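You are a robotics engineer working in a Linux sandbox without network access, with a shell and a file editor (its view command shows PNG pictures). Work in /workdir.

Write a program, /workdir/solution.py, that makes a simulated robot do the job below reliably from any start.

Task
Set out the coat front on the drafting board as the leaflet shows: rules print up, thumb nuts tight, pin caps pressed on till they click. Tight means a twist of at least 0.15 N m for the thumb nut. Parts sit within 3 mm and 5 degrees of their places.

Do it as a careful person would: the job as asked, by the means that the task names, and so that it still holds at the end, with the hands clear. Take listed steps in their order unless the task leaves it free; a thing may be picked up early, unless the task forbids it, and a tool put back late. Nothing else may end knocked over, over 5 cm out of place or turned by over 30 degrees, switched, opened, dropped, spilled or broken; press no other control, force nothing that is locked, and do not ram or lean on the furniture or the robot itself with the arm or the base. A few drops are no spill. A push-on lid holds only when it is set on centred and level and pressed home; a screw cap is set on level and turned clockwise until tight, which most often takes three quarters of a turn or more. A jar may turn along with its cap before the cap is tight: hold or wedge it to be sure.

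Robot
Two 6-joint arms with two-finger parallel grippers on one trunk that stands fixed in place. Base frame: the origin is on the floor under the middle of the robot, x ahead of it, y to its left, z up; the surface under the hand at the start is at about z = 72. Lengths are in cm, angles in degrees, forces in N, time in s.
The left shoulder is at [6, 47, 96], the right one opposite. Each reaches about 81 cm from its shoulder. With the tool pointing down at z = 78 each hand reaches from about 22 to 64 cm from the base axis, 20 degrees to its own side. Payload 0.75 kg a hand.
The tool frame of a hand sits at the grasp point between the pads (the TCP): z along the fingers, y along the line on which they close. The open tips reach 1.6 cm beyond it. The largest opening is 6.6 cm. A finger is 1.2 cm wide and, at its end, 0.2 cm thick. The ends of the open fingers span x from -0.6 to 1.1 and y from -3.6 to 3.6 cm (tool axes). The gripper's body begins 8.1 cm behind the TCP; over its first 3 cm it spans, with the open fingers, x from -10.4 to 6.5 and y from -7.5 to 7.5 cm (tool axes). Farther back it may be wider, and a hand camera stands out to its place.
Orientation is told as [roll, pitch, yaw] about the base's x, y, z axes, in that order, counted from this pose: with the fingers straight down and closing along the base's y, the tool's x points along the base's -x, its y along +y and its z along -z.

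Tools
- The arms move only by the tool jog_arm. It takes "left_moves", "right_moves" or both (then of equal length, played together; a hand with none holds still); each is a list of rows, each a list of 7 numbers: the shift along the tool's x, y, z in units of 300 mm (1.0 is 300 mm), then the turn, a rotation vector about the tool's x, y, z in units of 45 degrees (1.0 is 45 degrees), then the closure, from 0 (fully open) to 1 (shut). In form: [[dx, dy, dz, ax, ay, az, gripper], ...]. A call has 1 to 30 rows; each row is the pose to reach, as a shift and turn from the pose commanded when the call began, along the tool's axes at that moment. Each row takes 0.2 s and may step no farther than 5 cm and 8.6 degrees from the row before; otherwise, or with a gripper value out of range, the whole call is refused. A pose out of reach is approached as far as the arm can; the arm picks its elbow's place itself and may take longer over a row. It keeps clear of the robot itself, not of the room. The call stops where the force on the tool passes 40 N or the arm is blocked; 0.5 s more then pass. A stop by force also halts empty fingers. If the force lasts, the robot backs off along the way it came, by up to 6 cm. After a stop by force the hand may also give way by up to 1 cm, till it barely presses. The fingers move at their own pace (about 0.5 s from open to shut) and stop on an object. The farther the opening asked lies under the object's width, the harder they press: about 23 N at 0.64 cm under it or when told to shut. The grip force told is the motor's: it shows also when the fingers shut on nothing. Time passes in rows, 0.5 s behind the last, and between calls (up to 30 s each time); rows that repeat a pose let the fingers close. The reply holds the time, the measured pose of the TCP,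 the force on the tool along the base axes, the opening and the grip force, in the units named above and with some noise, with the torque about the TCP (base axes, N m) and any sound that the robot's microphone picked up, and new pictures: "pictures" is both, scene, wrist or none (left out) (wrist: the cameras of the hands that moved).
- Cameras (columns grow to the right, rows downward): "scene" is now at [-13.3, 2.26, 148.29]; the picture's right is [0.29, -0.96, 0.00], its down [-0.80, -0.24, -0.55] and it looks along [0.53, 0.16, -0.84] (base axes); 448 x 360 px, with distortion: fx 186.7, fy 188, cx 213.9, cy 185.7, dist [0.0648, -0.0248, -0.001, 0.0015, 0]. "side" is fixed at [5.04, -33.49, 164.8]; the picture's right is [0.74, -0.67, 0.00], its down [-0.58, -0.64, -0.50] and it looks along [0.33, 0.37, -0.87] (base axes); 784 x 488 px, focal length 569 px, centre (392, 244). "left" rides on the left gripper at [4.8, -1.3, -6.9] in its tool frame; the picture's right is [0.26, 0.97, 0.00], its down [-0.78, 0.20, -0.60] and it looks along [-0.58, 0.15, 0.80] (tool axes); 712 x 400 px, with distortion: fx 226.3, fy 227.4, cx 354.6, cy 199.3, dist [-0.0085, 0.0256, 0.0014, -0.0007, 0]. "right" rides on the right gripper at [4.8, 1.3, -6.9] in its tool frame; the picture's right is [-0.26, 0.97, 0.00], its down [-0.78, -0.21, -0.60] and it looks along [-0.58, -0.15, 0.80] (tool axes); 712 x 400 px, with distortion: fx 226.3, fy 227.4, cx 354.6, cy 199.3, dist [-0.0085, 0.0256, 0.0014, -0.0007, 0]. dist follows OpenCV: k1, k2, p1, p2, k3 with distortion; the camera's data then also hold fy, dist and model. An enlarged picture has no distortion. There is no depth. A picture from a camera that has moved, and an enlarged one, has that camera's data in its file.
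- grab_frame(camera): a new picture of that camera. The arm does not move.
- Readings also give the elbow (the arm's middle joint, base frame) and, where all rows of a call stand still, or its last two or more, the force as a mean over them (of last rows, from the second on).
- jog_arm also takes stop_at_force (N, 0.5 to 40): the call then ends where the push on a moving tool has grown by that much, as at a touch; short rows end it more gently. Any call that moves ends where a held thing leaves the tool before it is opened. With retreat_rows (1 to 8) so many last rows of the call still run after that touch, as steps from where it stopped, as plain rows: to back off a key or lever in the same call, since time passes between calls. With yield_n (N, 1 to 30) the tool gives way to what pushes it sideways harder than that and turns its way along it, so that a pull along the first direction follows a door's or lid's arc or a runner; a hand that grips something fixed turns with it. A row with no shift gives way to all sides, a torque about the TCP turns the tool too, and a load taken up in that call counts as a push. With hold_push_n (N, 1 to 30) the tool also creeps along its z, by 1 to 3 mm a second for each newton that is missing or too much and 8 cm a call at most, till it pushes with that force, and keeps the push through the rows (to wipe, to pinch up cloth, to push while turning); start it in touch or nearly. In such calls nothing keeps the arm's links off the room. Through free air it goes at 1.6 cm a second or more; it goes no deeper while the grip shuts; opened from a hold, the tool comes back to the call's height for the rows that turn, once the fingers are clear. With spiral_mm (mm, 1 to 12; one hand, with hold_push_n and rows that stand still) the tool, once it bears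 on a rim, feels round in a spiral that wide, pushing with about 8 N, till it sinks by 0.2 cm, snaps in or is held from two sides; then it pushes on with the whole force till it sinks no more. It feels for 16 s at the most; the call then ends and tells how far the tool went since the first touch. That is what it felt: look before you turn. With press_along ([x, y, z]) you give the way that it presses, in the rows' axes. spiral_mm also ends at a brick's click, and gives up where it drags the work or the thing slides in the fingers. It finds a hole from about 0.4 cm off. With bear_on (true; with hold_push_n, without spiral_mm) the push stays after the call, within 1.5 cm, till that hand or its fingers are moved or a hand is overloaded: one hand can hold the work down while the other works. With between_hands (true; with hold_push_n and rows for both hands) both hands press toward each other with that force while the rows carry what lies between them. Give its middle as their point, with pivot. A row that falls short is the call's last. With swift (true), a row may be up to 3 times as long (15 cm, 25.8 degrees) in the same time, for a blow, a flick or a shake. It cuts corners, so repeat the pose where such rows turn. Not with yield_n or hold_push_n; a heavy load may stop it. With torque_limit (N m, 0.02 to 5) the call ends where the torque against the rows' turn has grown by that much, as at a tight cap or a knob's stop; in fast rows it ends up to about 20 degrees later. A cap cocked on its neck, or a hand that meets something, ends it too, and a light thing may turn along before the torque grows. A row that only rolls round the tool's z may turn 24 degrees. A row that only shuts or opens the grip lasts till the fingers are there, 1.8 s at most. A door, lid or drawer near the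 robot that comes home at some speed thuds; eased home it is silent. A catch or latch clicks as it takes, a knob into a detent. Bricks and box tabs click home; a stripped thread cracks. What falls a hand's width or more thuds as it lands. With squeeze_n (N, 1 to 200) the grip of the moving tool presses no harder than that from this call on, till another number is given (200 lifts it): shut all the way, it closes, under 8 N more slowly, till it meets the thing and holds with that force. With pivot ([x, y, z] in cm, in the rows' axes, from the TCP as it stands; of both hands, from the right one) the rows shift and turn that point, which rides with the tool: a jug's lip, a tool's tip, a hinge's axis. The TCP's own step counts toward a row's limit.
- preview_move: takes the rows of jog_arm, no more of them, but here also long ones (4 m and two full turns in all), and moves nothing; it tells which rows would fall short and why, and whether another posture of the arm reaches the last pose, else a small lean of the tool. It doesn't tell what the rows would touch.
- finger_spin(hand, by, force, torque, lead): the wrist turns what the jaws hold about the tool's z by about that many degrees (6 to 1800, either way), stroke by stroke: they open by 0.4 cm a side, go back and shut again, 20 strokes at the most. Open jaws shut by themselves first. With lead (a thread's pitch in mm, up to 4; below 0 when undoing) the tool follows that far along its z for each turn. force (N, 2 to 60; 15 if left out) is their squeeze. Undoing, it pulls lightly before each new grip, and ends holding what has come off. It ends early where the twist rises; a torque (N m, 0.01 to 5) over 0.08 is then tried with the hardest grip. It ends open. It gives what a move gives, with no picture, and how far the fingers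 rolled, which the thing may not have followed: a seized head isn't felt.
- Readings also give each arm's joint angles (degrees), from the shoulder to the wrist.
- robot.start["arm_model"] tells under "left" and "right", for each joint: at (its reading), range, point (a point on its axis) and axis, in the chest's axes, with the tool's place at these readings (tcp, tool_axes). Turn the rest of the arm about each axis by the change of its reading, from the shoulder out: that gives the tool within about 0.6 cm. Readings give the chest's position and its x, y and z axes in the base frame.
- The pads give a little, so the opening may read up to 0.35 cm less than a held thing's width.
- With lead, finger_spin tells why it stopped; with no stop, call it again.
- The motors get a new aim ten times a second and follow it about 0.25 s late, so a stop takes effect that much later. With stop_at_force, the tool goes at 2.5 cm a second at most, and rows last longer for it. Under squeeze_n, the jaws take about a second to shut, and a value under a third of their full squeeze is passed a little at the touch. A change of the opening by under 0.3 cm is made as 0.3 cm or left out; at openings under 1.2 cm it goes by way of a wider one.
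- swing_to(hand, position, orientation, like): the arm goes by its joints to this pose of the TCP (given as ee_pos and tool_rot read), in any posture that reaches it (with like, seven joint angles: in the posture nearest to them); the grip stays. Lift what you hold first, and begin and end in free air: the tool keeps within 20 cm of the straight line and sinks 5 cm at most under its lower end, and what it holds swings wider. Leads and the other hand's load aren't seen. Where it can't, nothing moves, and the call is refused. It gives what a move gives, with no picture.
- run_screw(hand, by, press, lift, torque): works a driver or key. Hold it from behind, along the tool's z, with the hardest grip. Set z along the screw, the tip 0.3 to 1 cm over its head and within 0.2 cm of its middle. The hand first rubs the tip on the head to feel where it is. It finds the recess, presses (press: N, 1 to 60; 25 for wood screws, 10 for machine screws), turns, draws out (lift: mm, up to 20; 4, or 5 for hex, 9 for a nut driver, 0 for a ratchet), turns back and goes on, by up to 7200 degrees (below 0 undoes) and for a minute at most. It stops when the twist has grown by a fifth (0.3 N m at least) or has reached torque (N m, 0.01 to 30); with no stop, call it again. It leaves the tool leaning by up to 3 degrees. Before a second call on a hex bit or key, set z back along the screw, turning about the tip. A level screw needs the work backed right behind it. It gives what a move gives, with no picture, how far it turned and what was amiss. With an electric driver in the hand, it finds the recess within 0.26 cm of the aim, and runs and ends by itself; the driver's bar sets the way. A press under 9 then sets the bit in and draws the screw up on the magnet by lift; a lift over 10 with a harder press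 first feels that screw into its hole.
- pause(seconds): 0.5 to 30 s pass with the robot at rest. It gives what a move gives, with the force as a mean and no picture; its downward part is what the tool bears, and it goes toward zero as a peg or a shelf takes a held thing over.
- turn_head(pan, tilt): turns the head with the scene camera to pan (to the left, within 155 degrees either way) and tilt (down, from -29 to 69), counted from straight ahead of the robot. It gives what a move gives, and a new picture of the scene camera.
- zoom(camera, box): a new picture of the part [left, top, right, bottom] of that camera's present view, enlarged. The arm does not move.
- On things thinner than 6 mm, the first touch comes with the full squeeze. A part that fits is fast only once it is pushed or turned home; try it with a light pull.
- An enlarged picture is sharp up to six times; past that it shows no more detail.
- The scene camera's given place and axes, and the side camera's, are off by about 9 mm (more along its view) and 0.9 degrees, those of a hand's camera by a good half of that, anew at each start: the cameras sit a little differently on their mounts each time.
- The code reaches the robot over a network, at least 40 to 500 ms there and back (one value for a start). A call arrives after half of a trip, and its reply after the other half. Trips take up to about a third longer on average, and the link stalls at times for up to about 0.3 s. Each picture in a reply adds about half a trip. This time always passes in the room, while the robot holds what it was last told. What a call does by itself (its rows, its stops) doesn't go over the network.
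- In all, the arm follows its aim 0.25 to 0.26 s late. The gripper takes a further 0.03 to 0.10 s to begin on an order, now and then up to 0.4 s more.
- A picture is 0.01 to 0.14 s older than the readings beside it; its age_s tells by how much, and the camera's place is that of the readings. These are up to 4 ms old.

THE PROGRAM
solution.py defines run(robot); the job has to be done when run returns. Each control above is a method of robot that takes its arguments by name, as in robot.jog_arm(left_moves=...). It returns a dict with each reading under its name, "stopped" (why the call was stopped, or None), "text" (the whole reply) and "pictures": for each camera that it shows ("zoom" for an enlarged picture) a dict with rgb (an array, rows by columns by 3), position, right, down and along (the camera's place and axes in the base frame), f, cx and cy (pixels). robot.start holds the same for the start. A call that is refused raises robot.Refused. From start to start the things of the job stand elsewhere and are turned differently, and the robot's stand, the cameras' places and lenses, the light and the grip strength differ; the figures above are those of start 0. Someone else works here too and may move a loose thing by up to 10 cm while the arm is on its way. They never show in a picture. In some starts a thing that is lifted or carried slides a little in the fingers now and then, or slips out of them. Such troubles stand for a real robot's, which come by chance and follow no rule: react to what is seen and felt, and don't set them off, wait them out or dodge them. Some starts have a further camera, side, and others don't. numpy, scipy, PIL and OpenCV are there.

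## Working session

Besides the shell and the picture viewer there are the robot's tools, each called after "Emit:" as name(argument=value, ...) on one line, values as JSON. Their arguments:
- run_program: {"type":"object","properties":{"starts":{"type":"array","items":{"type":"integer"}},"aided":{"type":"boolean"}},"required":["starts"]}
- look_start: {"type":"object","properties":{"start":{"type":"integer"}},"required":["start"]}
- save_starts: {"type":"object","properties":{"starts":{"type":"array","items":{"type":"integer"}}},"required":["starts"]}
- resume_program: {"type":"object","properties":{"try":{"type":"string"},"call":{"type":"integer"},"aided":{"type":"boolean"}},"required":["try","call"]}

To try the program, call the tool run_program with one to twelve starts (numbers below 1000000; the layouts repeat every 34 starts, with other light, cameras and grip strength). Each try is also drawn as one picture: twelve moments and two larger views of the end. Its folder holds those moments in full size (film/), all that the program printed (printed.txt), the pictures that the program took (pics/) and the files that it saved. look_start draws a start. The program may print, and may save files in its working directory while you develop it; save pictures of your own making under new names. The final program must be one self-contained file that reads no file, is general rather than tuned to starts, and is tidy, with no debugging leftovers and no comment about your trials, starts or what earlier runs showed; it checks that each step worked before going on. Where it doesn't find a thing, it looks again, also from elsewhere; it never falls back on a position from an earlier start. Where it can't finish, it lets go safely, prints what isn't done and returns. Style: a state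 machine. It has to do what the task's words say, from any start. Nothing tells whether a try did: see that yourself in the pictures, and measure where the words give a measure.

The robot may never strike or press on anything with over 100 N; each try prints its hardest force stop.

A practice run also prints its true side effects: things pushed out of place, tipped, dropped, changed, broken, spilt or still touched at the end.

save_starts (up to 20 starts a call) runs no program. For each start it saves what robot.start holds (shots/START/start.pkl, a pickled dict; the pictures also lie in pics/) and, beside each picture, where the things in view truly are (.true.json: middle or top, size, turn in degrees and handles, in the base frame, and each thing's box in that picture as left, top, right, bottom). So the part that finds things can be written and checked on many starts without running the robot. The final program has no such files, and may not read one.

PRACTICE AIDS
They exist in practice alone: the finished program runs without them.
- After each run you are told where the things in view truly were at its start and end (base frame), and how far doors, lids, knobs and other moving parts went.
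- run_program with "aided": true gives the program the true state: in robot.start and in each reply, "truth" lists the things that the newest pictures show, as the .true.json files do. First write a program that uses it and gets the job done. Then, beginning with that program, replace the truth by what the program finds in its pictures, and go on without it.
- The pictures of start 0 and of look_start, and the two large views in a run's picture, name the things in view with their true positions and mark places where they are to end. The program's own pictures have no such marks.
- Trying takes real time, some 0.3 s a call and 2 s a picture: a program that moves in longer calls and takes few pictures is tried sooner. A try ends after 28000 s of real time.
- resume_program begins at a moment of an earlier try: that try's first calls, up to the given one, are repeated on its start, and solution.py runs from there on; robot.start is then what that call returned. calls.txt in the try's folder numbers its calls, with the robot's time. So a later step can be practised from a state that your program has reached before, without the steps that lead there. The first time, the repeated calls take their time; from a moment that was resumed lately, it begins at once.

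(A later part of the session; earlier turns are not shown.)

```bash
cd /workdir && wc -l src/*.py && cat src/80_job.py
```

```text
  184 src/10_geometry.py
  135 src/20_view.py
  116 src/30_board.py
  305 src/40_arm.py
   76 src/45_setup.py
  331 src/50_parts.py
   99 src/60_scene.py
  115 src/70_plan.py
  476 src/80_job.py
   88 src/debug.py
 1925 total


# ----------------------------------------------------------------------------
# The two hands at work: getting about, finding parts, and fitting them
# ----------------------------------------------------------------------------

class Hands:
    """One arm works at a time, the other waits out of the way."""

    def __init__(self, robot, board):
        self.board = board
        self.arms = [Arm(robot, name, board) for name in ('left', 'right')]
        self.arm = None

    def rest_pose(self, arm):
        return pose(tool_down(0), (30, 50 * arm.side, 100))

    def park(self):
        if self.arm:
            self.travel(self.arm, self.rest_pose(self.arm))
            self.arm.swing(self.arm.told)
        self.arm = None

    def travel(self, arm, goal, **options):
        """Takes a hand up, across and down to a pose, no higher than it has to go."""
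        if arm is not self.arm:
            self.park()
            self.arm = arm
            arm.wait()
        terrain, points = Terrain(self.board, without=arm.load), [finger_points(arm.opening, PLAY), BODY]
        if arm.load:
            points.append(apply(inv(arm.hold), arm.load.shape.hull))
        path = np.array([arm.calibration.modelled(q) for q in [arm.q] + arm.route(arm.q, arm.calibration.joints(goal), 1.5)])
        level = (path[:, 2, 3] + 1.2 - terrain.gap(terrain.unknown, carry(path, np.vstack(points)))).max()
        arm.move(*[raised(T, level - T[2, 3]) for T in (arm.tool, goal) if T[2, 3] < level - 0.3], goal, **options)

    def view_of(self, point, distance, lengthwise=None):
        """A look down at a point, with the picture's long side along the heading lengthwise; None if out of reach."""
        yaw, tilt = grid(np.arange(0, 360, 15), np.arange(-30, 51, 10)).T * DEG
        R = tool_down(yaw, tilt)

        def candidates(arm):
            sight = R @ [-0.3, 0.08 * arm.side, 0.95]
            cost = 6 * (1 + sight[:, 2]) + (0 if lengthwise is None else 4 * np.cos(yaw - lengthwise) ** 2)
            T = poses(R, point - R @ arm.mount[:3, 3] - distance * sight)
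            return T, cost + 0.15 * np.abs(arm.calibration.postures(T)[0][:, 5] - arm.q[5])

        arm, T = easiest(self.arms, Terrain(self.board), candidates, finger_points(FULL_OPENING), self.arm)
        if arm is None:
            return None
        if arm.closure and arm is self.arm:
            arm.move(raised(arm.tool, 2.5))
        arm.set_opening(FULL_OPENING)
        self.travel(arm, T, dwell=1, pictures='wrist')
        return arm.look()

    def examine(self, view, shape, fit):
        """A round part's fit made sure of in an enlarged picture, in whichever attitude suits it best."""
        middle = shape.middle_of(fit.T)
        close = self.arm.enlarge(view, middle, 2.4)
        best = shape.fit(close, fit.T, shape.doubt(fit.T, 0.3, 0.8, 3), (14, 7, 4, 2))
        if best.merit < 0.85 or best.T[2, 2] < 0.95:
            best = max([best, *shape.attitudes(close, middle, (18, 9, 4, 2), 0.5)], key=lambda each: each.merit + 0.05 * each.T[2, 2])
        log(keep(close, 'examine', best), shape.name, 'examine %.2f -> %.2f' % (fit.merit, best.merit), middle, 'lean %.0f' % (np.arccos(np.clip(best.T[2, 2], -1, 1)) / DEG))  #D
        return best

    def scan(self, view, point, shapes):
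        """Adds the parts that a view shows around a point to the known things."""
        things = self.board.things
        for shape in shapes:
            ground = (BOARD_Z + 0.3 if self.board.under(point) else TABLE_Z + 0.8) + 0.7 * isinstance(shape, Plate)
            for fit in shape.detect(view, np.r_[point[:2], ground], 20):
                known = [thing for thing in things if thing.covers(shape.middle_of(fit.T), 0.7)
                         and (thing.shape is shape or fit.merit < 0.8 or isinstance(shape, Plate))]
                rivals = [thing for thing in known if thing.shape is shape and not thing.place and thing.quality < SURE]
                if fit.merit < 0.28 or fit.in_sight < 0.6 or (len(known) > len(rivals) and (fit.merit < 0.8 or any(t.shape is shape for t in known))):
                    continue
                if isinstance(shape, Round):
                    fit = self.examine(view, shape, fit)
                quality = fit.merit * min(1.0, fit.in_sight + 0.15)
                log('  scan', shape.name, '%.2f %.2f' % (fit.merit, fit.in_sight), shape.middle_of(fit.T))  #D
                if quality > max([0.55] + [thing.quality for thing in rivals]):
                    things[:] = [thing for thing in things if thing not in rivals] + [Thing(shape, at_rest(shape, fit.T), quality)]

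    def refit(self, view, shape, T, prior, reaches=(8, 4, 2)):
        """The pose of a part near T; that of a round one from an enlarged picture."""
        fit = shape.best_fit(view, T, prior, 8, reaches)
        if isinstance(shape, Round) and fit.merit > 0.15:
            view = self.arm.enlarge(view, shape.middle_of(fit.T), shape.height / 2 + 0.9)
            moved = view.tool @ inv(self.arm.tool)
            fit = max(shape.fit(view, moved @ start, prior, reaches, moved @ T) for start, reaches in ((fit.T, (10, 5, 3, 2)), (T, (24, 12, 6, 3, 2))))
            fit.T = inv(moved) @ fit.T
        log(keep(view, 'refit', fit), shape.name, 'refit %.2f %.2f' % (fit.merit, fit.in_sight), tw(twist_between(T, fit.T)))  #D
        return fit

    def check_hold(self):
        """Finds how the part sits in the fingers, between which it can only slide and swivel; False if it isn't seen."""
        arm, shape = self.arm, self.arm.load.shape
        view = arm.look()
        T = arm.held
        lever = twists_about(apply(view.tool, [PAD, 0, TIP - 0.3]), view.tool[:3, :3], T[:3, 3])
        spread = lever @ np.diag([0.3, 0.12, 0.25, 1.2 * DEG, 4 * DEG, 1.2 * DEG]) ** 2 @ lever.T
        if isinstance(shape, Round):
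            spread[3:, 3:] += np.outer(T[:3, 2], T[:3, 2]) * (12 * DEG) ** 2
        fit = self.refit(view, shape, T, np.linalg.inv(spread))
        log('   board', view.board_fit.seen, view.board_fit.agreeing, tw(twist_between(self.board.T, view.board_fit.T)))  #D
        if fit.merit > 0.4:
            arm.hold = inv(fit.T) @ view.tool
        return fit.merit > 0.4

    def lower(self, target, heights, free_above):
        """Takes the held part down through heights above target, keeping it in line, until it is held up."""
        arm, bias = self.arm, np.zeros(6)
        for height in heights:
            goal = raised(target, height)
            free = height > free_above
            for attempt in range(10 if free else 2):
                arm.move(nudged(goal, bias) @ arm.hold, pace=1.0, touching=not free)
                miss = apply(arm.held, arm.load.shape.holes) - apply(goal, arm.load.shape.holes)
                off, lag = np.linalg.norm(miss[:, :2], axis=1).max(), (arm.tool[2, 3] - (goal @ arm.hold)[2, 3])
                log('    z %.2f' % height, miss.mean(0) * 10, 'off %.2f' % (off * 10), arm.force, arm.reply.get('heard') or '')  #D
                if (off < 0.06 + 0.007 * attempt and abs(lag) < 0.15) if free else (off < 0.13 or lag > 0.3):
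                    break
                if not free:
                    bias = np.clip(bias + 0.5 * twist_between(arm.held, goal) * [1, 1, 0, 0, 0, 1], -0.3, 0.3)
            if not free and lag > 0.42:
                break
        arm.move(raised(nudged(target, bias) @ arm.hold, arm.tool[2, 3] - (target @ arm.hold)[2, 3] - 0.1), pace=1.0, touching=True, pictures='wrist')

    def loosen(self):
        arm = self.arm
        arm.load.T, width, arm.load = arm.held, arm.load.shape.width, None
        arm.grip(width + PLAY)

    def withdraw(self):
        self.arm.move(raised(self.arm.tool, 2.5), pace=2.0, touching=True)

    def take(self, thing, grasp):
        """Shuts the fingers, which stand around a thing at the pose grasp; False if they don't find it."""
        arm = self.arm
        arm.grip(0)
        log('  shut', tw(twist_between(grasp, arm.tool)), arm.force, arm.opening, arm.reply[arm.name + '_grasp_force'])  #D
        if abs(arm.opening - thing.shape.width + 0.15) < 0.3:
            arm.load, arm.hold = thing, inv(thing.T) @ grasp
        else:
            arm.grip(thing.shape.width + PLAY)
        return arm.load is not None

    def turn_about(self, axis, hold, start, end, **options):
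        """Swings the hand about the z of axis from one angle to another, sinking as a nut's thread does."""
        angles = np.linspace(start, end, int(abs(end - start) / (7.3 * DEG)) + 2)[1:]
        self.arm.follow([self.arm.calibration.joints(axis @ flat(0, 0, angle * PITCH, angle) @ hold) for angle in angles], **options)

    def stroke(self, nut, hold, sweep):
        """Turns the held nut clockwise and lets go of it; gives the angle turned, and whether the nut resisted."""
        arm, resisted = self.arm, False
        try:
            self.turn_about(nut, hold, 0, -sweep, touching=True, torque_limit=TWIST)
        except Resistance:
            resisted = True
        angle = -wrap(heading((inv(nut) @ arm.tool @ inv(hold))[:2, 0]) + sweep / 2) + sweep / 2
        log('  stroke %.0f of %.0f' % (angle / DEG, sweep / DEG), resisted, (inv(nut) @ arm.held)[:3, 3] * 10, arm.force, arm.reply[arm.name + '_ft_torque'], arm.opening, arm.reply.get('heard') or '')  #D
        self.loosen()
        return angle, resisted


# ----------------------------------------------------------------------------
# The job as a state machine: each state does one step, checks it, and names the next state
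# ----------------------------------------------------------------------------

State = Enum('State', 'PREPARE CHOOSE SEARCH LOCATE PICK CARRY SET_DOWN INSERT TIGHTEN PRESS CHECK RECOVER FINISH END')
SURE = 0.68  # the quality of a fit from which on a part counts as found
PITCH = 0.1 / (2 * np.pi)  # how far a nut sinks for each radian
TWIST = 0.18  # N m at which a nut counts as tight
PATIENCE = 9  # failures at one place before giving up


class Job:
    def __init__(self, robot):
        self.robot, self.things = robot, []
        self.board = Board(self.things)
        self.hands = Hands(robot, self.board)
        self.places, self.place, self.thing, self.move = [], None, None, None
        self.misses, self.lost_at = [], None
        self.state = State.PREPARE

    @property
    def arm(self):
        return self.hands.arm

    def run(self):
        while self.state is not State.END:
            trace_state(self)  #D
            try:
                self.state = getattr(self, self.state.name.lower())()
            except (Mishap, self.robot.Refused) as trouble:
                log('!! MISHAP', trouble)  #D
                self.state = State.END if self.state is State.FINISH else self.failed(State.RECOVER)

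    def failed(self, state):
        """Counts a failure and goes on with state, unless there have been too many."""
        log('!! FAILED in', self.state.name, self.place and self.place.shape.name)  #D
        if self.place is None:
            return State.FINISH
        self.place.failures += 1
        return state if self.place.failures < PATIENCE else State.FINISH

    def prepare(self):
        for arm in self.hands.arms:
            arm.swing(self.hands.rest_pose(arm))
        if not find_board(self.robot, self.board):
            return State.FINISH
        self.places = leaflet(self.board)
        self.place = self.places[0]
        for arm in self.hands.arms:
            if not calibrate(arm):
                return State.FINISH
            arm.move(raised(arm.tool, 8), self.hands.rest_pose(arm))
        return State.SEARCH

    def loose(self, shape):
        return [thing for thing in self.things if thing.shape is shape and not thing.place]

    def missing(self):
        lacking = Counter(place.shape for place in self.places)
        lacking.subtract(thing.shape for thing in self.things if thing.quality >= SURE)
        return [shape for shape, count in lacking.items() if count > 0]

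    def lookouts(self):
        """Points to look at, from how far, and along which heading: first where a part was lost, then all over."""
        x, y = self.board.T[:2, 3]
        first = [(x, y + step, 23, 0.0) for step in (25, 37, -25, -37, -49, 48)]
        closer = [(x + dx, y + dy, 19, None) for dx, dy in grid([-13, 0, 13], np.arange(-54, 55, 12))]
        if self.lost_at is None:
            return first + sorted(closer, key=lambda spot: abs(spot[1] - y + 36))
        around = [(*self.lost_at[:2], 20, lengthwise) for lengthwise in (0.0, np.pi / 2)]
        return around + sorted(first + closer, key=lambda spot: np.linalg.norm(self.lost_at[:2] - spot[:2]))

    def search(self):
        for x, y, distance, lengthwise in self.lookouts():
            if not self.missing():
                break
            point = np.array([x, y, BOARD_Z])
            view = self.hands.view_of(point, distance, lengthwise)
            if view:
                log(keep(view, 'search'), 'search', point, [shape.name for shape in self.missing()])  #D
                self.hands.scan(view, point, self.missing())
        return State.CHOOSE if self.loose(self.place.shape) else State.FINISH

    def lose(self, thing):
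        self.things.remove(thing)
        self.lost_at = thing.middle

    def choose(self):
        waiting = [place for place in self.places if not place.done]
        if not waiting:
            return State.FINISH
        if waiting[0] is not self.place:
            self.place, self.misses = waiting[0], []
        loose = self.loose(self.place.shape)
        if not loose or (self.lost_at is not None and self.missing()):
            return State.SEARCH
        self.lost_at = None
        self.thing = min(loose, key=lambda thing: np.linalg.norm(thing.middle - self.place.T[:3, 3]) + 50 * (thing.quality < SURE))
        return State.LOCATE

    def locate(self):
        thing, shape = self.thing, self.thing.shape
        plate = isinstance(shape, Plate)
        view = self.hands.view_of(thing.middle, 18 if plate else 15, heading(thing.T[:2, 0]) if plate else None)
        if view:
            fit = shape.best_fit(view, thing.T, shape.doubt(thing.T, 0.5, 0.7, 3), 8, (10, 5, 3, 2))
            if not plate:
                fit = self.hands.examine(view, shape, fit)
            elif shape.straight:
                fit = shape.slid(view, fit)
            log(keep(view, 'locate', fit), shape.name, 'locate %.2f %.2f' % (fit.merit, fit.in_sight), fit.T[:3, 3], tw(twist_between(thing.T, fit.T)))  #D
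            if fit.merit < 0.55:
                self.lose(thing)
                return self.failed(State.SEARCH)
            thing.T, thing.quality = at_rest(shape, fit.T), 1.0
        self.move = plan(self.hands.arms, self.board, thing, self.place, self.misses)
        if self.move: log('plan', self.move.arm.name, 'final' if self.move.final else 'transfer', self.move.target[:3, 3], 'tilts', [lean(T @ self.move.hold) for T in (self.move.source, self.move.target)], 'hold', self.move.hold[:3, 3], 'sweep', round(self.move.sweep / DEG), np.array(plan.note))  #D
        return State.PICK if self.move else State.FINISH

    def pick(self):
        thing, shape, (arm, source, hold, *_) = self.thing, self.thing.shape, self.move
        arm.set_opening(shape.width + PLAY + 0.6)
        for attempt in range(3):
            grasp = source @ hold
            back = UP - grasp[:3, 2]
            self.hands.travel(arm, shifted(grasp, 3.2 * back / np.linalg.norm(back)), dwell=1, pictures='wrist')
            prior = shape.doubt(thing.T, 0.35, 0.25, 2 if abs(thing.T[2, 2]) > 0.99 else 5)
            fit = self.hands.refit(arm.look(), shape, thing.T, prior, (12, 6, 3, 2))
            if fit.merit < 0.45:
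                self.misses.append(grasp)
                return self.failed(State.LOCATE)
            moved = np.linalg.norm(shape.middle_of(fit.T) - thing.middle)
            thing.T = at_rest(shape, fit.T)
            source = spun(thing.T, source) if isinstance(shape, Round) else thing.T
            if moved < 0.6:
                break
        grasp = source @ hold
        arm.set_opening(shape.width + PLAY)
        arm.move(raised(grasp, 0.5), pace=1.5)
        arm.settle(raised(grasp, 0.5), 0.12, 1.0, 4)
        for attempt in range(3):
            arm.move(grasp, pace=1.0, touching=True)
            if np.linalg.norm(arm.tool[:3, 3] - grasp[:3, 3]) < 0.14:
                break
        log('  down', tw(twist_between(grasp, arm.tool)), arm.force)  #D
        if arm.tool[2, 3] > grasp[2, 3] + 0.2:
            arm.move(arm.tool, touching=True)
        taken = self.hands.take(thing, grasp)
        self.hands.withdraw()
        if taken:
            self.move = self.move._replace(source=source)
            return State.CARRY
        self.misses.append(grasp)
        return self.failed(State.LOCATE)

    def target(self):
        """Where the held part is to go; a round one is turned so that the hand comes there as planned."""
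        T = self.board.T @ self.move.target
        return spun(T, T @ self.move.hold @ inv(self.arm.hold)) if isinstance(self.thing.shape, Round) else T

    def put_back(self):
        self.misses.append(self.move.source @ self.move.hold)
        self.move = self.move._replace(target=inv(self.board.T) @ self.move.source, final=False)
        return self.failed(State.CARRY)

    def carry(self):
        height = self.place.entry + 1.0 if self.move.final else 1.5
        self.hands.travel(self.arm, raised(self.target(), height) @ self.arm.hold, dwell=1, pictures='wrist')
        seen = self.hands.check_hold()
        if not self.move.final:
            return State.SET_DOWN
        return State.INSERT if seen else self.put_back()

    def set_down(self):
        self.hands.lower(self.target(), [0.4, 0.1, -0.15], 0.3)
        self.hands.loosen()
        self.hands.withdraw()
        self.thing.T = self.target()
        return State.LOCATE

    def insert(self):
        arm, place, shape = self.arm, self.place, self.thing.shape
        arm.clicked = False
        for attempt in range(4):
            arm.settle(raised(self.target(), place.entry + 0.35) @ arm.hold, 0.15, 0.7, 2)
            arm.wait(pictures='wrist')
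            self.hands.check_hold()
            self.hands.lower(self.target(), np.r_[place.entry + 0.2, np.arange(place.entry - 0.1, -0.4, -0.3)], place.entry + 0.1)
            seen = self.hands.check_hold()
            miss = apply(arm.held, shape.holes) - apply(self.target(), shape.holes)
            off, height = np.linalg.norm(miss[:, :2], axis=1).max(), miss[:, 2].max()
            log('  INSERT', shape.name, attempt, seen, 'off %.2f height %.2f of %.2f' % (off, height, place.last_entry), miss[:, 2])  #D
            if seen and (off < 0.13 and height < place.entry - 0.08 if shape is NUT else off < 0.3 and height < place.last_entry - 0.45):
                break
            arm.move(raised(arm.tool, place.entry + 0.6 - miss[:, 2].min()), pace=1.0, touching=True)
        else:
            return self.put_back()
        self.thing.place, self.thing.T = place, arm.held
        if shape is NUT:
            return State.TIGHTEN
        self.hands.loosen()
        self.hands.withdraw()
        return State.PRESS if shape is CAP else State.CHECK

    def tighten(self):
        """Screws the nut down stroke by stroke, watching it sink, until it has resisted the twist twice."""
        nut, hands, (arm, _, hold, _, _, sweep) = self.thing, self.hands, self.move
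        height = lowest = nut.T[2, 3] - self.place.T[2, 3]
        if not arm.load:
            arm.set_opening(NUT.width + PLAY)
            hands.travel(arm, raised(self.board.T @ self.move.target, height + 2) @ hold)
        unseen = idle = refusals = 0
        while refusals < 2 and idle < (4 if height > 0.08 else 0.7) * np.pi:
            T = raised(self.board.T @ self.move.target, height)
            if not arm.load:
                nut.T = T
                arm.settle(T @ hold, 0.12, 1.0, 3)
                if not hands.take(nut, T @ hold):
                    break
            bearing = 0.15 * (height > 0.5)
            angle, resisted = hands.stroke(raised(T, -bearing), hold, min(sweep, max(height, 0) / PITCH + 45 * DEG))
            refusals, unseen = (refusals + 1) * resisted, unseen + angle
            nut.T, height = T @ flat(0, 0, -angle * PITCH, -angle), max(height - angle * PITCH, 0)
            if resisted or unseen > (150 if height else 40) * DEG:
                fit = hands.refit(arm.look(), NUT, nut.T, NUT.doubt(nut.T, 0.15, 0.3, 1.5))
                if fit.merit > 0.5:
                    height = fit.T[2, 3] - self.place.T[2, 3]
                lowest, idle = (height, 0) if height < lowest - 0.03 else (lowest, idle + unseen)
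                unseen = 0
                log('  sunk to %.2f mm, idle %.0f, merit %.2f' % (height * 10, idle / DEG, fit.merit))  #D
            if refusals < 2:
                hands.turn_about(raised(T, height - T[2, 3] + self.place.T[2, 3] + angle * PITCH), hold, -angle, 0)
        hands.withdraw()
        arm.swing(arm.told)
        self.place.fastened = height < 0.15 and (refusals == 2 or idle >= 0.7 * np.pi)
        return State.CHECK if self.place.fastened else self.failed(State.CHECK)

    def press(self):
        top = apply(self.place.T, UP * (CAP.height + 0.1))
        self.thing.T = self.place.T
        yaw, tilt = grid(np.arange(0, 360, 10), np.arange(-30, 56, 5)).T * DEG
        R = tool_down(yaw, tilt)
        corners = np.c_[PAD + FINGER[-1, 1] * np.clip(tilt / (8 * DEG), -1, 1), 0 * tilt, TIP + 0 * tilt]
        T = poses(R, top - np.einsum('nij,nj->ni', R, corners))
        arm, T = easiest(self.hands.arms, Terrain(self.board, without=self.thing), lambda arm: (T, 0), finger_points(0), self.arm, shoulder_limit=67.5)
        if arm is None:
            return State.FINISH
        arm.set_opening(0)
        arm.clicked = False
        self.hands.travel(arm, raised(T, 1.0), dwell=1, pictures='wrist')
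        arm.look()
        arm.settle(raised(T, 0.4), 0.1, 1.0)
        arm.move(raised(T, -0.1), pace=1.0, touching=True)
        resting = arm.command
        log('  press', arm.name, 'tilt', lean(T), tw(twist_between(T, arm.tool)), arm.force)  #D
        for newtons in (10, 6, 4, 4, 3, 3, 3, 3):
            arm.push_down(top, newtons)
            log('   push', newtons, tw(twist_between(T, arm.tool)), arm.force, arm.clicked)  #D
            if arm.clicked or np.linalg.norm(arm.force) > 35:
                break
        arm.play([(arm.command + resting) / 2, resting])
        arm.move(raised(arm.tool, 2.0), pace=1.5, touching=True)
        self.place.fastened = arm.clicked
        return State.CHECK if arm.clicked else self.failed(State.CHECK)

    def check(self):
        place, thing, shape = self.place, self.thing, self.thing.shape
        plate = isinstance(shape, Plate)
        view = self.hands.view_of(shape.middle_of(place.T), 17 if plate else 13, heading(place.T[:2, 0]) if plate else None)
        home = self.board.T @ self.move.target if plate else spun(place.T, thing.T)
        thing.T = raised(home, 0 if place.fastened else np.clip(thing.T[2, 3] - home[2, 3], 0, 0.6))
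        fit = self.hands.refit(view, shape, thing.T, shape.doubt(thing.T, 0.15, 0.3, 1.5))
        miss = apply(fit.T, shape.holes) - apply(home, shape.holes)
        log('CHECK', shape.name, '%.2f' % fit.merit, (miss * 10).ravel())  #D
        if fit.merit < 0.5 or np.abs(miss[:, :2]).max() > 0.25 or miss[:, 2].max() > (0.4 if place.fastened else 0.75):
            self.lose(thing)
            return self.failed(State.SEARCH)
        if not place.fastened:
            thing.T = raised(home, miss[0, 2])
            return State.TIGHTEN if shape is NUT else State.PRESS
        place.done = True
        return State.CHOOSE

    def recover(self):
        arm, thing = self.arm, self.thing
        if arm.load and (thing.place or arm.opening < thing.shape.width - 1.0):
            self.hands.loosen()
            if not thing.place:
                self.lose(thing)
        arm.move(raised(arm.tool, 4), pace=2.0, touching=True)
        arm.swing(arm.told)
        if arm.load:
            return State.CARRY
        return State.CHECK if thing and thing.place is self.place and thing in self.things else State.CHOOSE

    def finish(self):
        self.hands.park()
        undone = Counter(place.shape.name for place in self.places if not place.done)
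        if not self.places:
            print('Nothing is done: the drafting board was not found.')
        elif undone:
            print('Not done:', ', '.join(f'{count} x {name}' for name, count in undone.items()))
        else:
            print('The coat front is set out.')
        return State.END


def run(robot):
    return debug_run(robot)  #D
    Job(robot).run()
```

```bash
cd /workdir && cat src/70_plan.py
```

```text
# ----------------------------------------------------------------------------
# Planning: which arm takes a part how, and where it puts it down on the way
# ----------------------------------------------------------------------------

PLAY = 1.3  # how much wider than a part the fingers open around it
Move = namedtuple('Move', 'arm source hold target final sweep')  # the target is in the board's frame


def effort(arm, terrain, T, fingers, floor=-np.inf, shoulder_limit=69.0):
    """How awkward each of many tool poses is; inf where the arm can't take it or would touch something."""
    q, span = arm.calibration.postures(T)
    cost = ((np.arccos(np.clip(-T[:, 2, 2], -1, 1)) / (28 * DEG)) ** 2 + np.exp(np.minimum(span - 59.3, 9) / 0.8)
            + np.exp((q[:, 1] / DEG - shoulder_limit + 1.5) / 1.5) + (q[:, 3] / (70 * DEG)) ** 2
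            + (q[:, 5] / (160 * DEG)) ** 6 + np.exp((20 - q[:, 4] / DEG) / 5) + np.exp((q[:, 4] / DEG - 116) / 4))
    cost[~comfortable(q, span, 60.1, shoulder_limit)] = np.inf
    floor, open_to_it = np.broadcast_to(floor, len(T)), np.flatnonzero(np.isfinite(cost))
    for rows in np.array_split(open_to_it, len(open_to_it) // 3000 + 1):
        tips, body = carry(T[rows], fingers), carry(T[rows], BODY)
        room = terrain.gap(terrain.roomy, body)
        free = (terrain.gap(terrain.narrow, tips) > -0.15) & (tips[..., 2].min(1) > floor[rows] - 0.15) & (room > 0.3)
        cost[rows] += (np.where(free, 0, np.inf) + 1.2 * np.clip(-terrain.gap(terrain.wide, tips), 0, 0.8)
                       + np.clip(2.5 - room, 0, 2) + 0.4 * np.clip(-terrain.gap(terrain.unknown, body), 0, 5))
    return cost


def hold_efforts(arm, terrain, shape, stations):
    """The effort of each hold of a part at each of its stations, by station, hold and spin."""
    upward = np.einsum('ni,csij->ncsj', stations[:, 2, :3], shape.holds[..., :3, :3])
    n, c, s = np.nonzero((upward[..., 2] < -0.5) & (np.abs(upward[..., 1]) < (0.5 if isinstance(shape, Plate) else 0.12)))
    floor = carry(stations, shape.hull)[..., 2].min(1)
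    cost = np.full(upward.shape[:3], np.inf)
    cost[n, c, s] = effort(arm, terrain, stations[n] @ shape.holds[c, s], finger_points(shape.width - 0.1, PLAY), floor[n])
    return cost


def strokes(cost):
    """For a nut on its stud, by hold and spin: the effort and the length of the best stroke that begins there."""
    worst = np.maximum.accumulate([np.roll(cost, -k, -1) for k in range(19)])[3:]
    sweeps = np.arange(3, 19) * 10 * DEG
    total = worst + 1.5 / sweeps[:, None, None]
    return total.min(0), sweeps[total.argmin(0)]


def resting_spots(board, terrain, shape):
    """Poses on the board, between the arms, where a part can be put down; and what speaks against each."""
    if isinstance(shape, Plate):
        turns, count = rot(2, np.arange(0, 180 if shape.straight else 360, 15) * DEG), 240
    else:
        turns, count = np.array([np.eye(3)] + [rot(2, yaw) @ rot(1, np.pi / 2) for yaw in np.arange(12) * 30 * DEG]), 30
    centres = apply(board.T, grid(np.arange(-15, 15.1, 1.5), np.arange(-10, 10.1, 1.25), [0]))
    centres = centres[np.argsort(np.hypot(centres[:, 0] - 6, np.abs(centres[:, 1]) + 47))]
    keep_off = terrain.widened(0.8)
    for hole in terrain.cells(apply(board.T, np.c_[BUTTONHOLES, [0, 0]])):
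        cv2.circle(keep_off, hole[::-1].tolist(), 4, BOARD_Z + 3, -1)
    directions, spots, costs = circle((0, 0), 1, 8), [], []
    for R in board.T[:3, :3] @ turns:
        outline = (shape.surface[::7] - shape.middle) @ R.T
        footprints = centres[:, None] + outline
        level = terrain.heights(keep_off, footprints).max(1)
        bears = terrain.heights(terrain.exact, footprints) > level[:, None] - 0.05
        extents = outline[:, :2] @ directions.T
        stable = (np.where(bears[..., None], extents, 0).max(1) > 0.6 * extents.max(0)).all(1)
        stable &= (level > BOARD_Z - 0.1) & (level < BOARD_Z + 1.1) if isinstance(shape, Plate) else bears.all(1) & (level == BOARD_Z)
        lying = R[2, 2] < 0.5
        for k in np.flatnonzero(stable)[:count // len(turns) if isinstance(shape, Plate) else count // (1 + 2 * lying)]:
            T = pose(R, centres[k] - R @ shape.middle)
            spots.append(raised(T, level[k] - apply(T, shape.hull)[:, 2].min()))
            costs.append(3.0 + 2.0 * lying)
    return np.reshape(spots, (-1, 4, 4)), np.array(costs)


def plan(arms, board, thing, place, misses):
    """The first move on the cheapest way of a part to its place, or None; misses are grasps that have failed."""
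    shape, terrain = thing.shape, Terrain(board, without=thing)
    source = thing.T
    if isinstance(shape, Round) and abs(source[2, 2]) < 0.97:
        source = spun(source, pose(rot(2, heading(source[:2, 2])) @ rot(1, np.arccos(source[2, 2]))))
    stations, first_spot = np.array([source] + place.poses), 1 + len(place.poses)
    cost = np.array([hold_efforts(arm, terrain, shape, stations) for arm in arms])
    sweeps = np.zeros(cost[:, 1].shape)
    if shape is NUT:
        cost[:, 1], sweeps = zip(*map(strokes, cost[:, 1]))
    for miss in misses:
        cost[:, 0] += 1.5 * np.exp(-(((source @ shape.holds - miss) * [3, 3, 3, 0.4]) ** 2).sum((-1, -2)))
    to_go = np.r_[np.inf, np.zeros(len(place.poses))]
    best = cost.min(-1) + shape.hold_costs / 2
    if (best[:, :1] + best[:, 1:]).min() > 4:
        spots, spot_costs = resting_spots(board, terrain, shape)
        stations, to_go = np.concatenate([stations, spots]), np.r_[to_go, np.full(len(spots), np.inf)]
        cost = np.concatenate([cost, [hold_efforts(arm, terrain, shape, spots) for arm in arms]], 1)
        best = cost.min(-1) + shape.hold_costs / 2
        for _ in range(2):
            onward = (best + to_go[:, None]).min(1, keepdims=True)
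            to_go[first_spot:] = spot_costs + (best[:, first_spot:] + onward).min((0, 2))
    total = best[:, :1] + best + to_go[:, None]
    if not np.isfinite(total.min()):
        return None
    a, n, c = np.unravel_index(total.argmin(), total.shape)
    take, put = cost[a, 0, c].argmin(), cost[a, n, c].argmin()
    plan.note = (total.min(), best[a, 0, c], best[a, n, c], to_go[n])  #D
    return Move(arms[a], source @ flat(0, 0, 0, SPINS[take]), shape.holds[c, 0],
                inv(board.T) @ stations[n] @ flat(0, 0, 0, SPINS[put]), n < first_spot, sweeps[a][c, put])


def easiest(arms, terrain, candidates, fingers, favourite=None, **limits):
    """The arm and tool pose of least effort; candidates gives each arm's poses and what speaks against them."""
    options = []
    for arm in arms:
        T, cost = candidates(arm)
        cost = cost + effort(arm, terrain, T, fingers, **limits) + 0.7 * (arm is not favourite)
        options.append((cost.min(), arm, T[cost.argmin()]))
    cost, arm, T = min(options, key=lambda option: option[0])
    return (arm, T) if np.isfinite(cost) else (None, None)
```

```bash
cd /workdir && cat src/60_scene.py
```

```text
# ----------------------------------------------------------------------------
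# The scene: where the parts are, where they belong, and what stands in the way
# ----------------------------------------------------------------------------

class Thing:
    """A part that has been seen; place is set once it has been put there."""

    def __init__(self, shape, T, quality=1.0):
        self.shape, self.T, self.quality, self.place = shape, T, quality, None

    @property
    def middle(self):
        return self.shape.middle_of(self.T)

    def covers(self, point, margin):
        return np.linalg.norm(apply(self.T, self.shape.surface[::3])[:, :2] - point[:2], axis=1).min() < margin


class Place:
    """Where a part belongs, and how far above that it first meets its pins or its hole."""

    def __init__(self, board, shape, x, y, z, yaw=0.0):
        self.board, self.shape, self.on_board = board, shape, flat(x, y, z, yaw)
        self.failures, self.fastened, self.done = 0, shape not in (NUT, CAP), False
        holes = apply(self.on_board, shape.holes)[:, :2]
        tips = [height for pin, height in PINS.items() if np.linalg.norm(holes - pin, axis=1).min() < 0.1]
        self.entry, self.last_entry = max(tips, default=0) - z, min(tips, default=0) - z

    @property
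    def T(self):
        return self.board.T @ self.on_board

    @property
    def poses(self):
        return [self.T] + [self.T @ flat(0, 0, 0, np.pi)] * (isinstance(self.shape, Plate) and self.shape.reversible)


def leaflet(board):
    """The places of all parts in the leaflet's order; within a step, the one farthest away comes first."""
    lapel = np.array([[WAIST, FRONT], [TOP, -0.4]])
    steps = [[(LONG, 0.5, y, 0) for y in (SIDE, FRONT)],
             [(CHEST_RULE, CHEST, 0, 0.5, np.pi / 2), (TOP_RULE, TOP, 0, 0.5, np.pi / 2)],
             [(POCKET_RULE, POCKET, 0, 0.5, np.pi / 2), (WAIST_RULE, WAIST, 0, 0.5, np.pi / 2)],
             [(LAPEL, *lapel.mean(0), 1.0, heading(lapel[1] - lapel[0]))],
             [(ARMHOLE, (CHEST + TOP) / 2, SIDE, 1.0)],
             [(NUT, *pin, PINS[pin] - 0.8) for pin in STUDS],
             [(CAP, *pin, PINS[pin] - 0.8) for pin in PINS if pin not in STUDS],
             [(PEG, *hole, -PEG.base) for hole in BUTTONHOLES]]
    return [place for step in steps for place in sorted((Place(board, *entry) for entry in step), key=lambda p: -p.T[0, 3])]


def at_rest(shape, T):
    """A fitted pose with a slight lean, which is mere noise, taken out."""
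    axis = T[:3, 2]
    if abs(axis[2]) < np.cos((3 if isinstance(shape, Plate) else 12) * DEG):
        return T
    R = turn(np.cross(axis, np.sign(axis[2]) * UP)) @ T[:3, :3]
    return pose(R, shape.middle_of(T) - R @ shape.middle)


class Terrain:
    """How high things stand, on a grid: exactly, and widened by a narrow and a wide margin."""
    CELL, CORNER, SIZE = 0.2, np.array([0.0, -75.0]), (450, 800)

    def __init__(self, board, without=None):
        self.exact = np.full(self.SIZE, TABLE_Z, np.float32)
        corners = board.corners()
        cv2.fillPoly(self.exact, [self.cells(corners)[:, ::-1].copy()], BOARD_Z)
        clouds = [apply(thing.T, thing.shape.surface) for thing in board.things if thing is not without]
        clouds += [apply(board.T, grid([-0.2, 0, 0.2], [-0.2, 0, 0.2], [height]) + (*pin, 0)) for pin, height in PINS.items()]
        for cloud in clouds:
            np.maximum.at(self.exact, tuple(self.cells(cloud).T), cloud[:, 2])
        x, y = (self.CORNER[k] + np.indices(self.SIZE)[k] * self.CELL for k in (0, 1))
        self.exact[x < 20] = 83.0  # the robot's own stand
        behind = (x - corners[:, 0].max() - 7.5) * (np.abs(y - board.T[1, 3]) < 24)
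        self.exact = np.maximum(self.exact, TABLE_Z + np.minimum(2 * behind, 36), dtype=np.float32)  # the leaflet
        self.narrow, self.wide = self.widened(0.4), self.widened(1.4)
        self.roomy = np.maximum(self.wide, BOARD_Z)
        known = np.zeros(self.SIZE, np.uint8)
        cv2.fillConvexPoly(known, cv2.convexHull(self.cells(np.vstack(clouds + [corners]))[:, ::-1].copy()), 1)
        beyond = cv2.distanceTransform(1 - known, cv2.DIST_L2, 3) * self.CELL
        self.unknown = np.maximum(self.roomy, TABLE_Z + np.minimum(1.5 * (beyond - 4), 12))

    def cells(self, points):
        return np.clip(np.rint((points[..., :2] - self.CORNER) / self.CELL).astype(np.int32), 0, np.int32(self.SIZE) - 1)

    def widened(self, margin):
        size = 2 * round(margin / self.CELL) + 1
        return cv2.dilate(self.exact, cv2.getStructuringElement(cv2.MORPH_ELLIPSE, (size, size)))

    def heights(self, layer, points):
        cells = self.cells(points)
        return layer[cells[..., 0], cells[..., 1]]

    def gap(self, layer, points):
        """How far each set of points keeps above a layer."""
        return (points[..., 2] - self.heights(layer, points)).min(-1)
```

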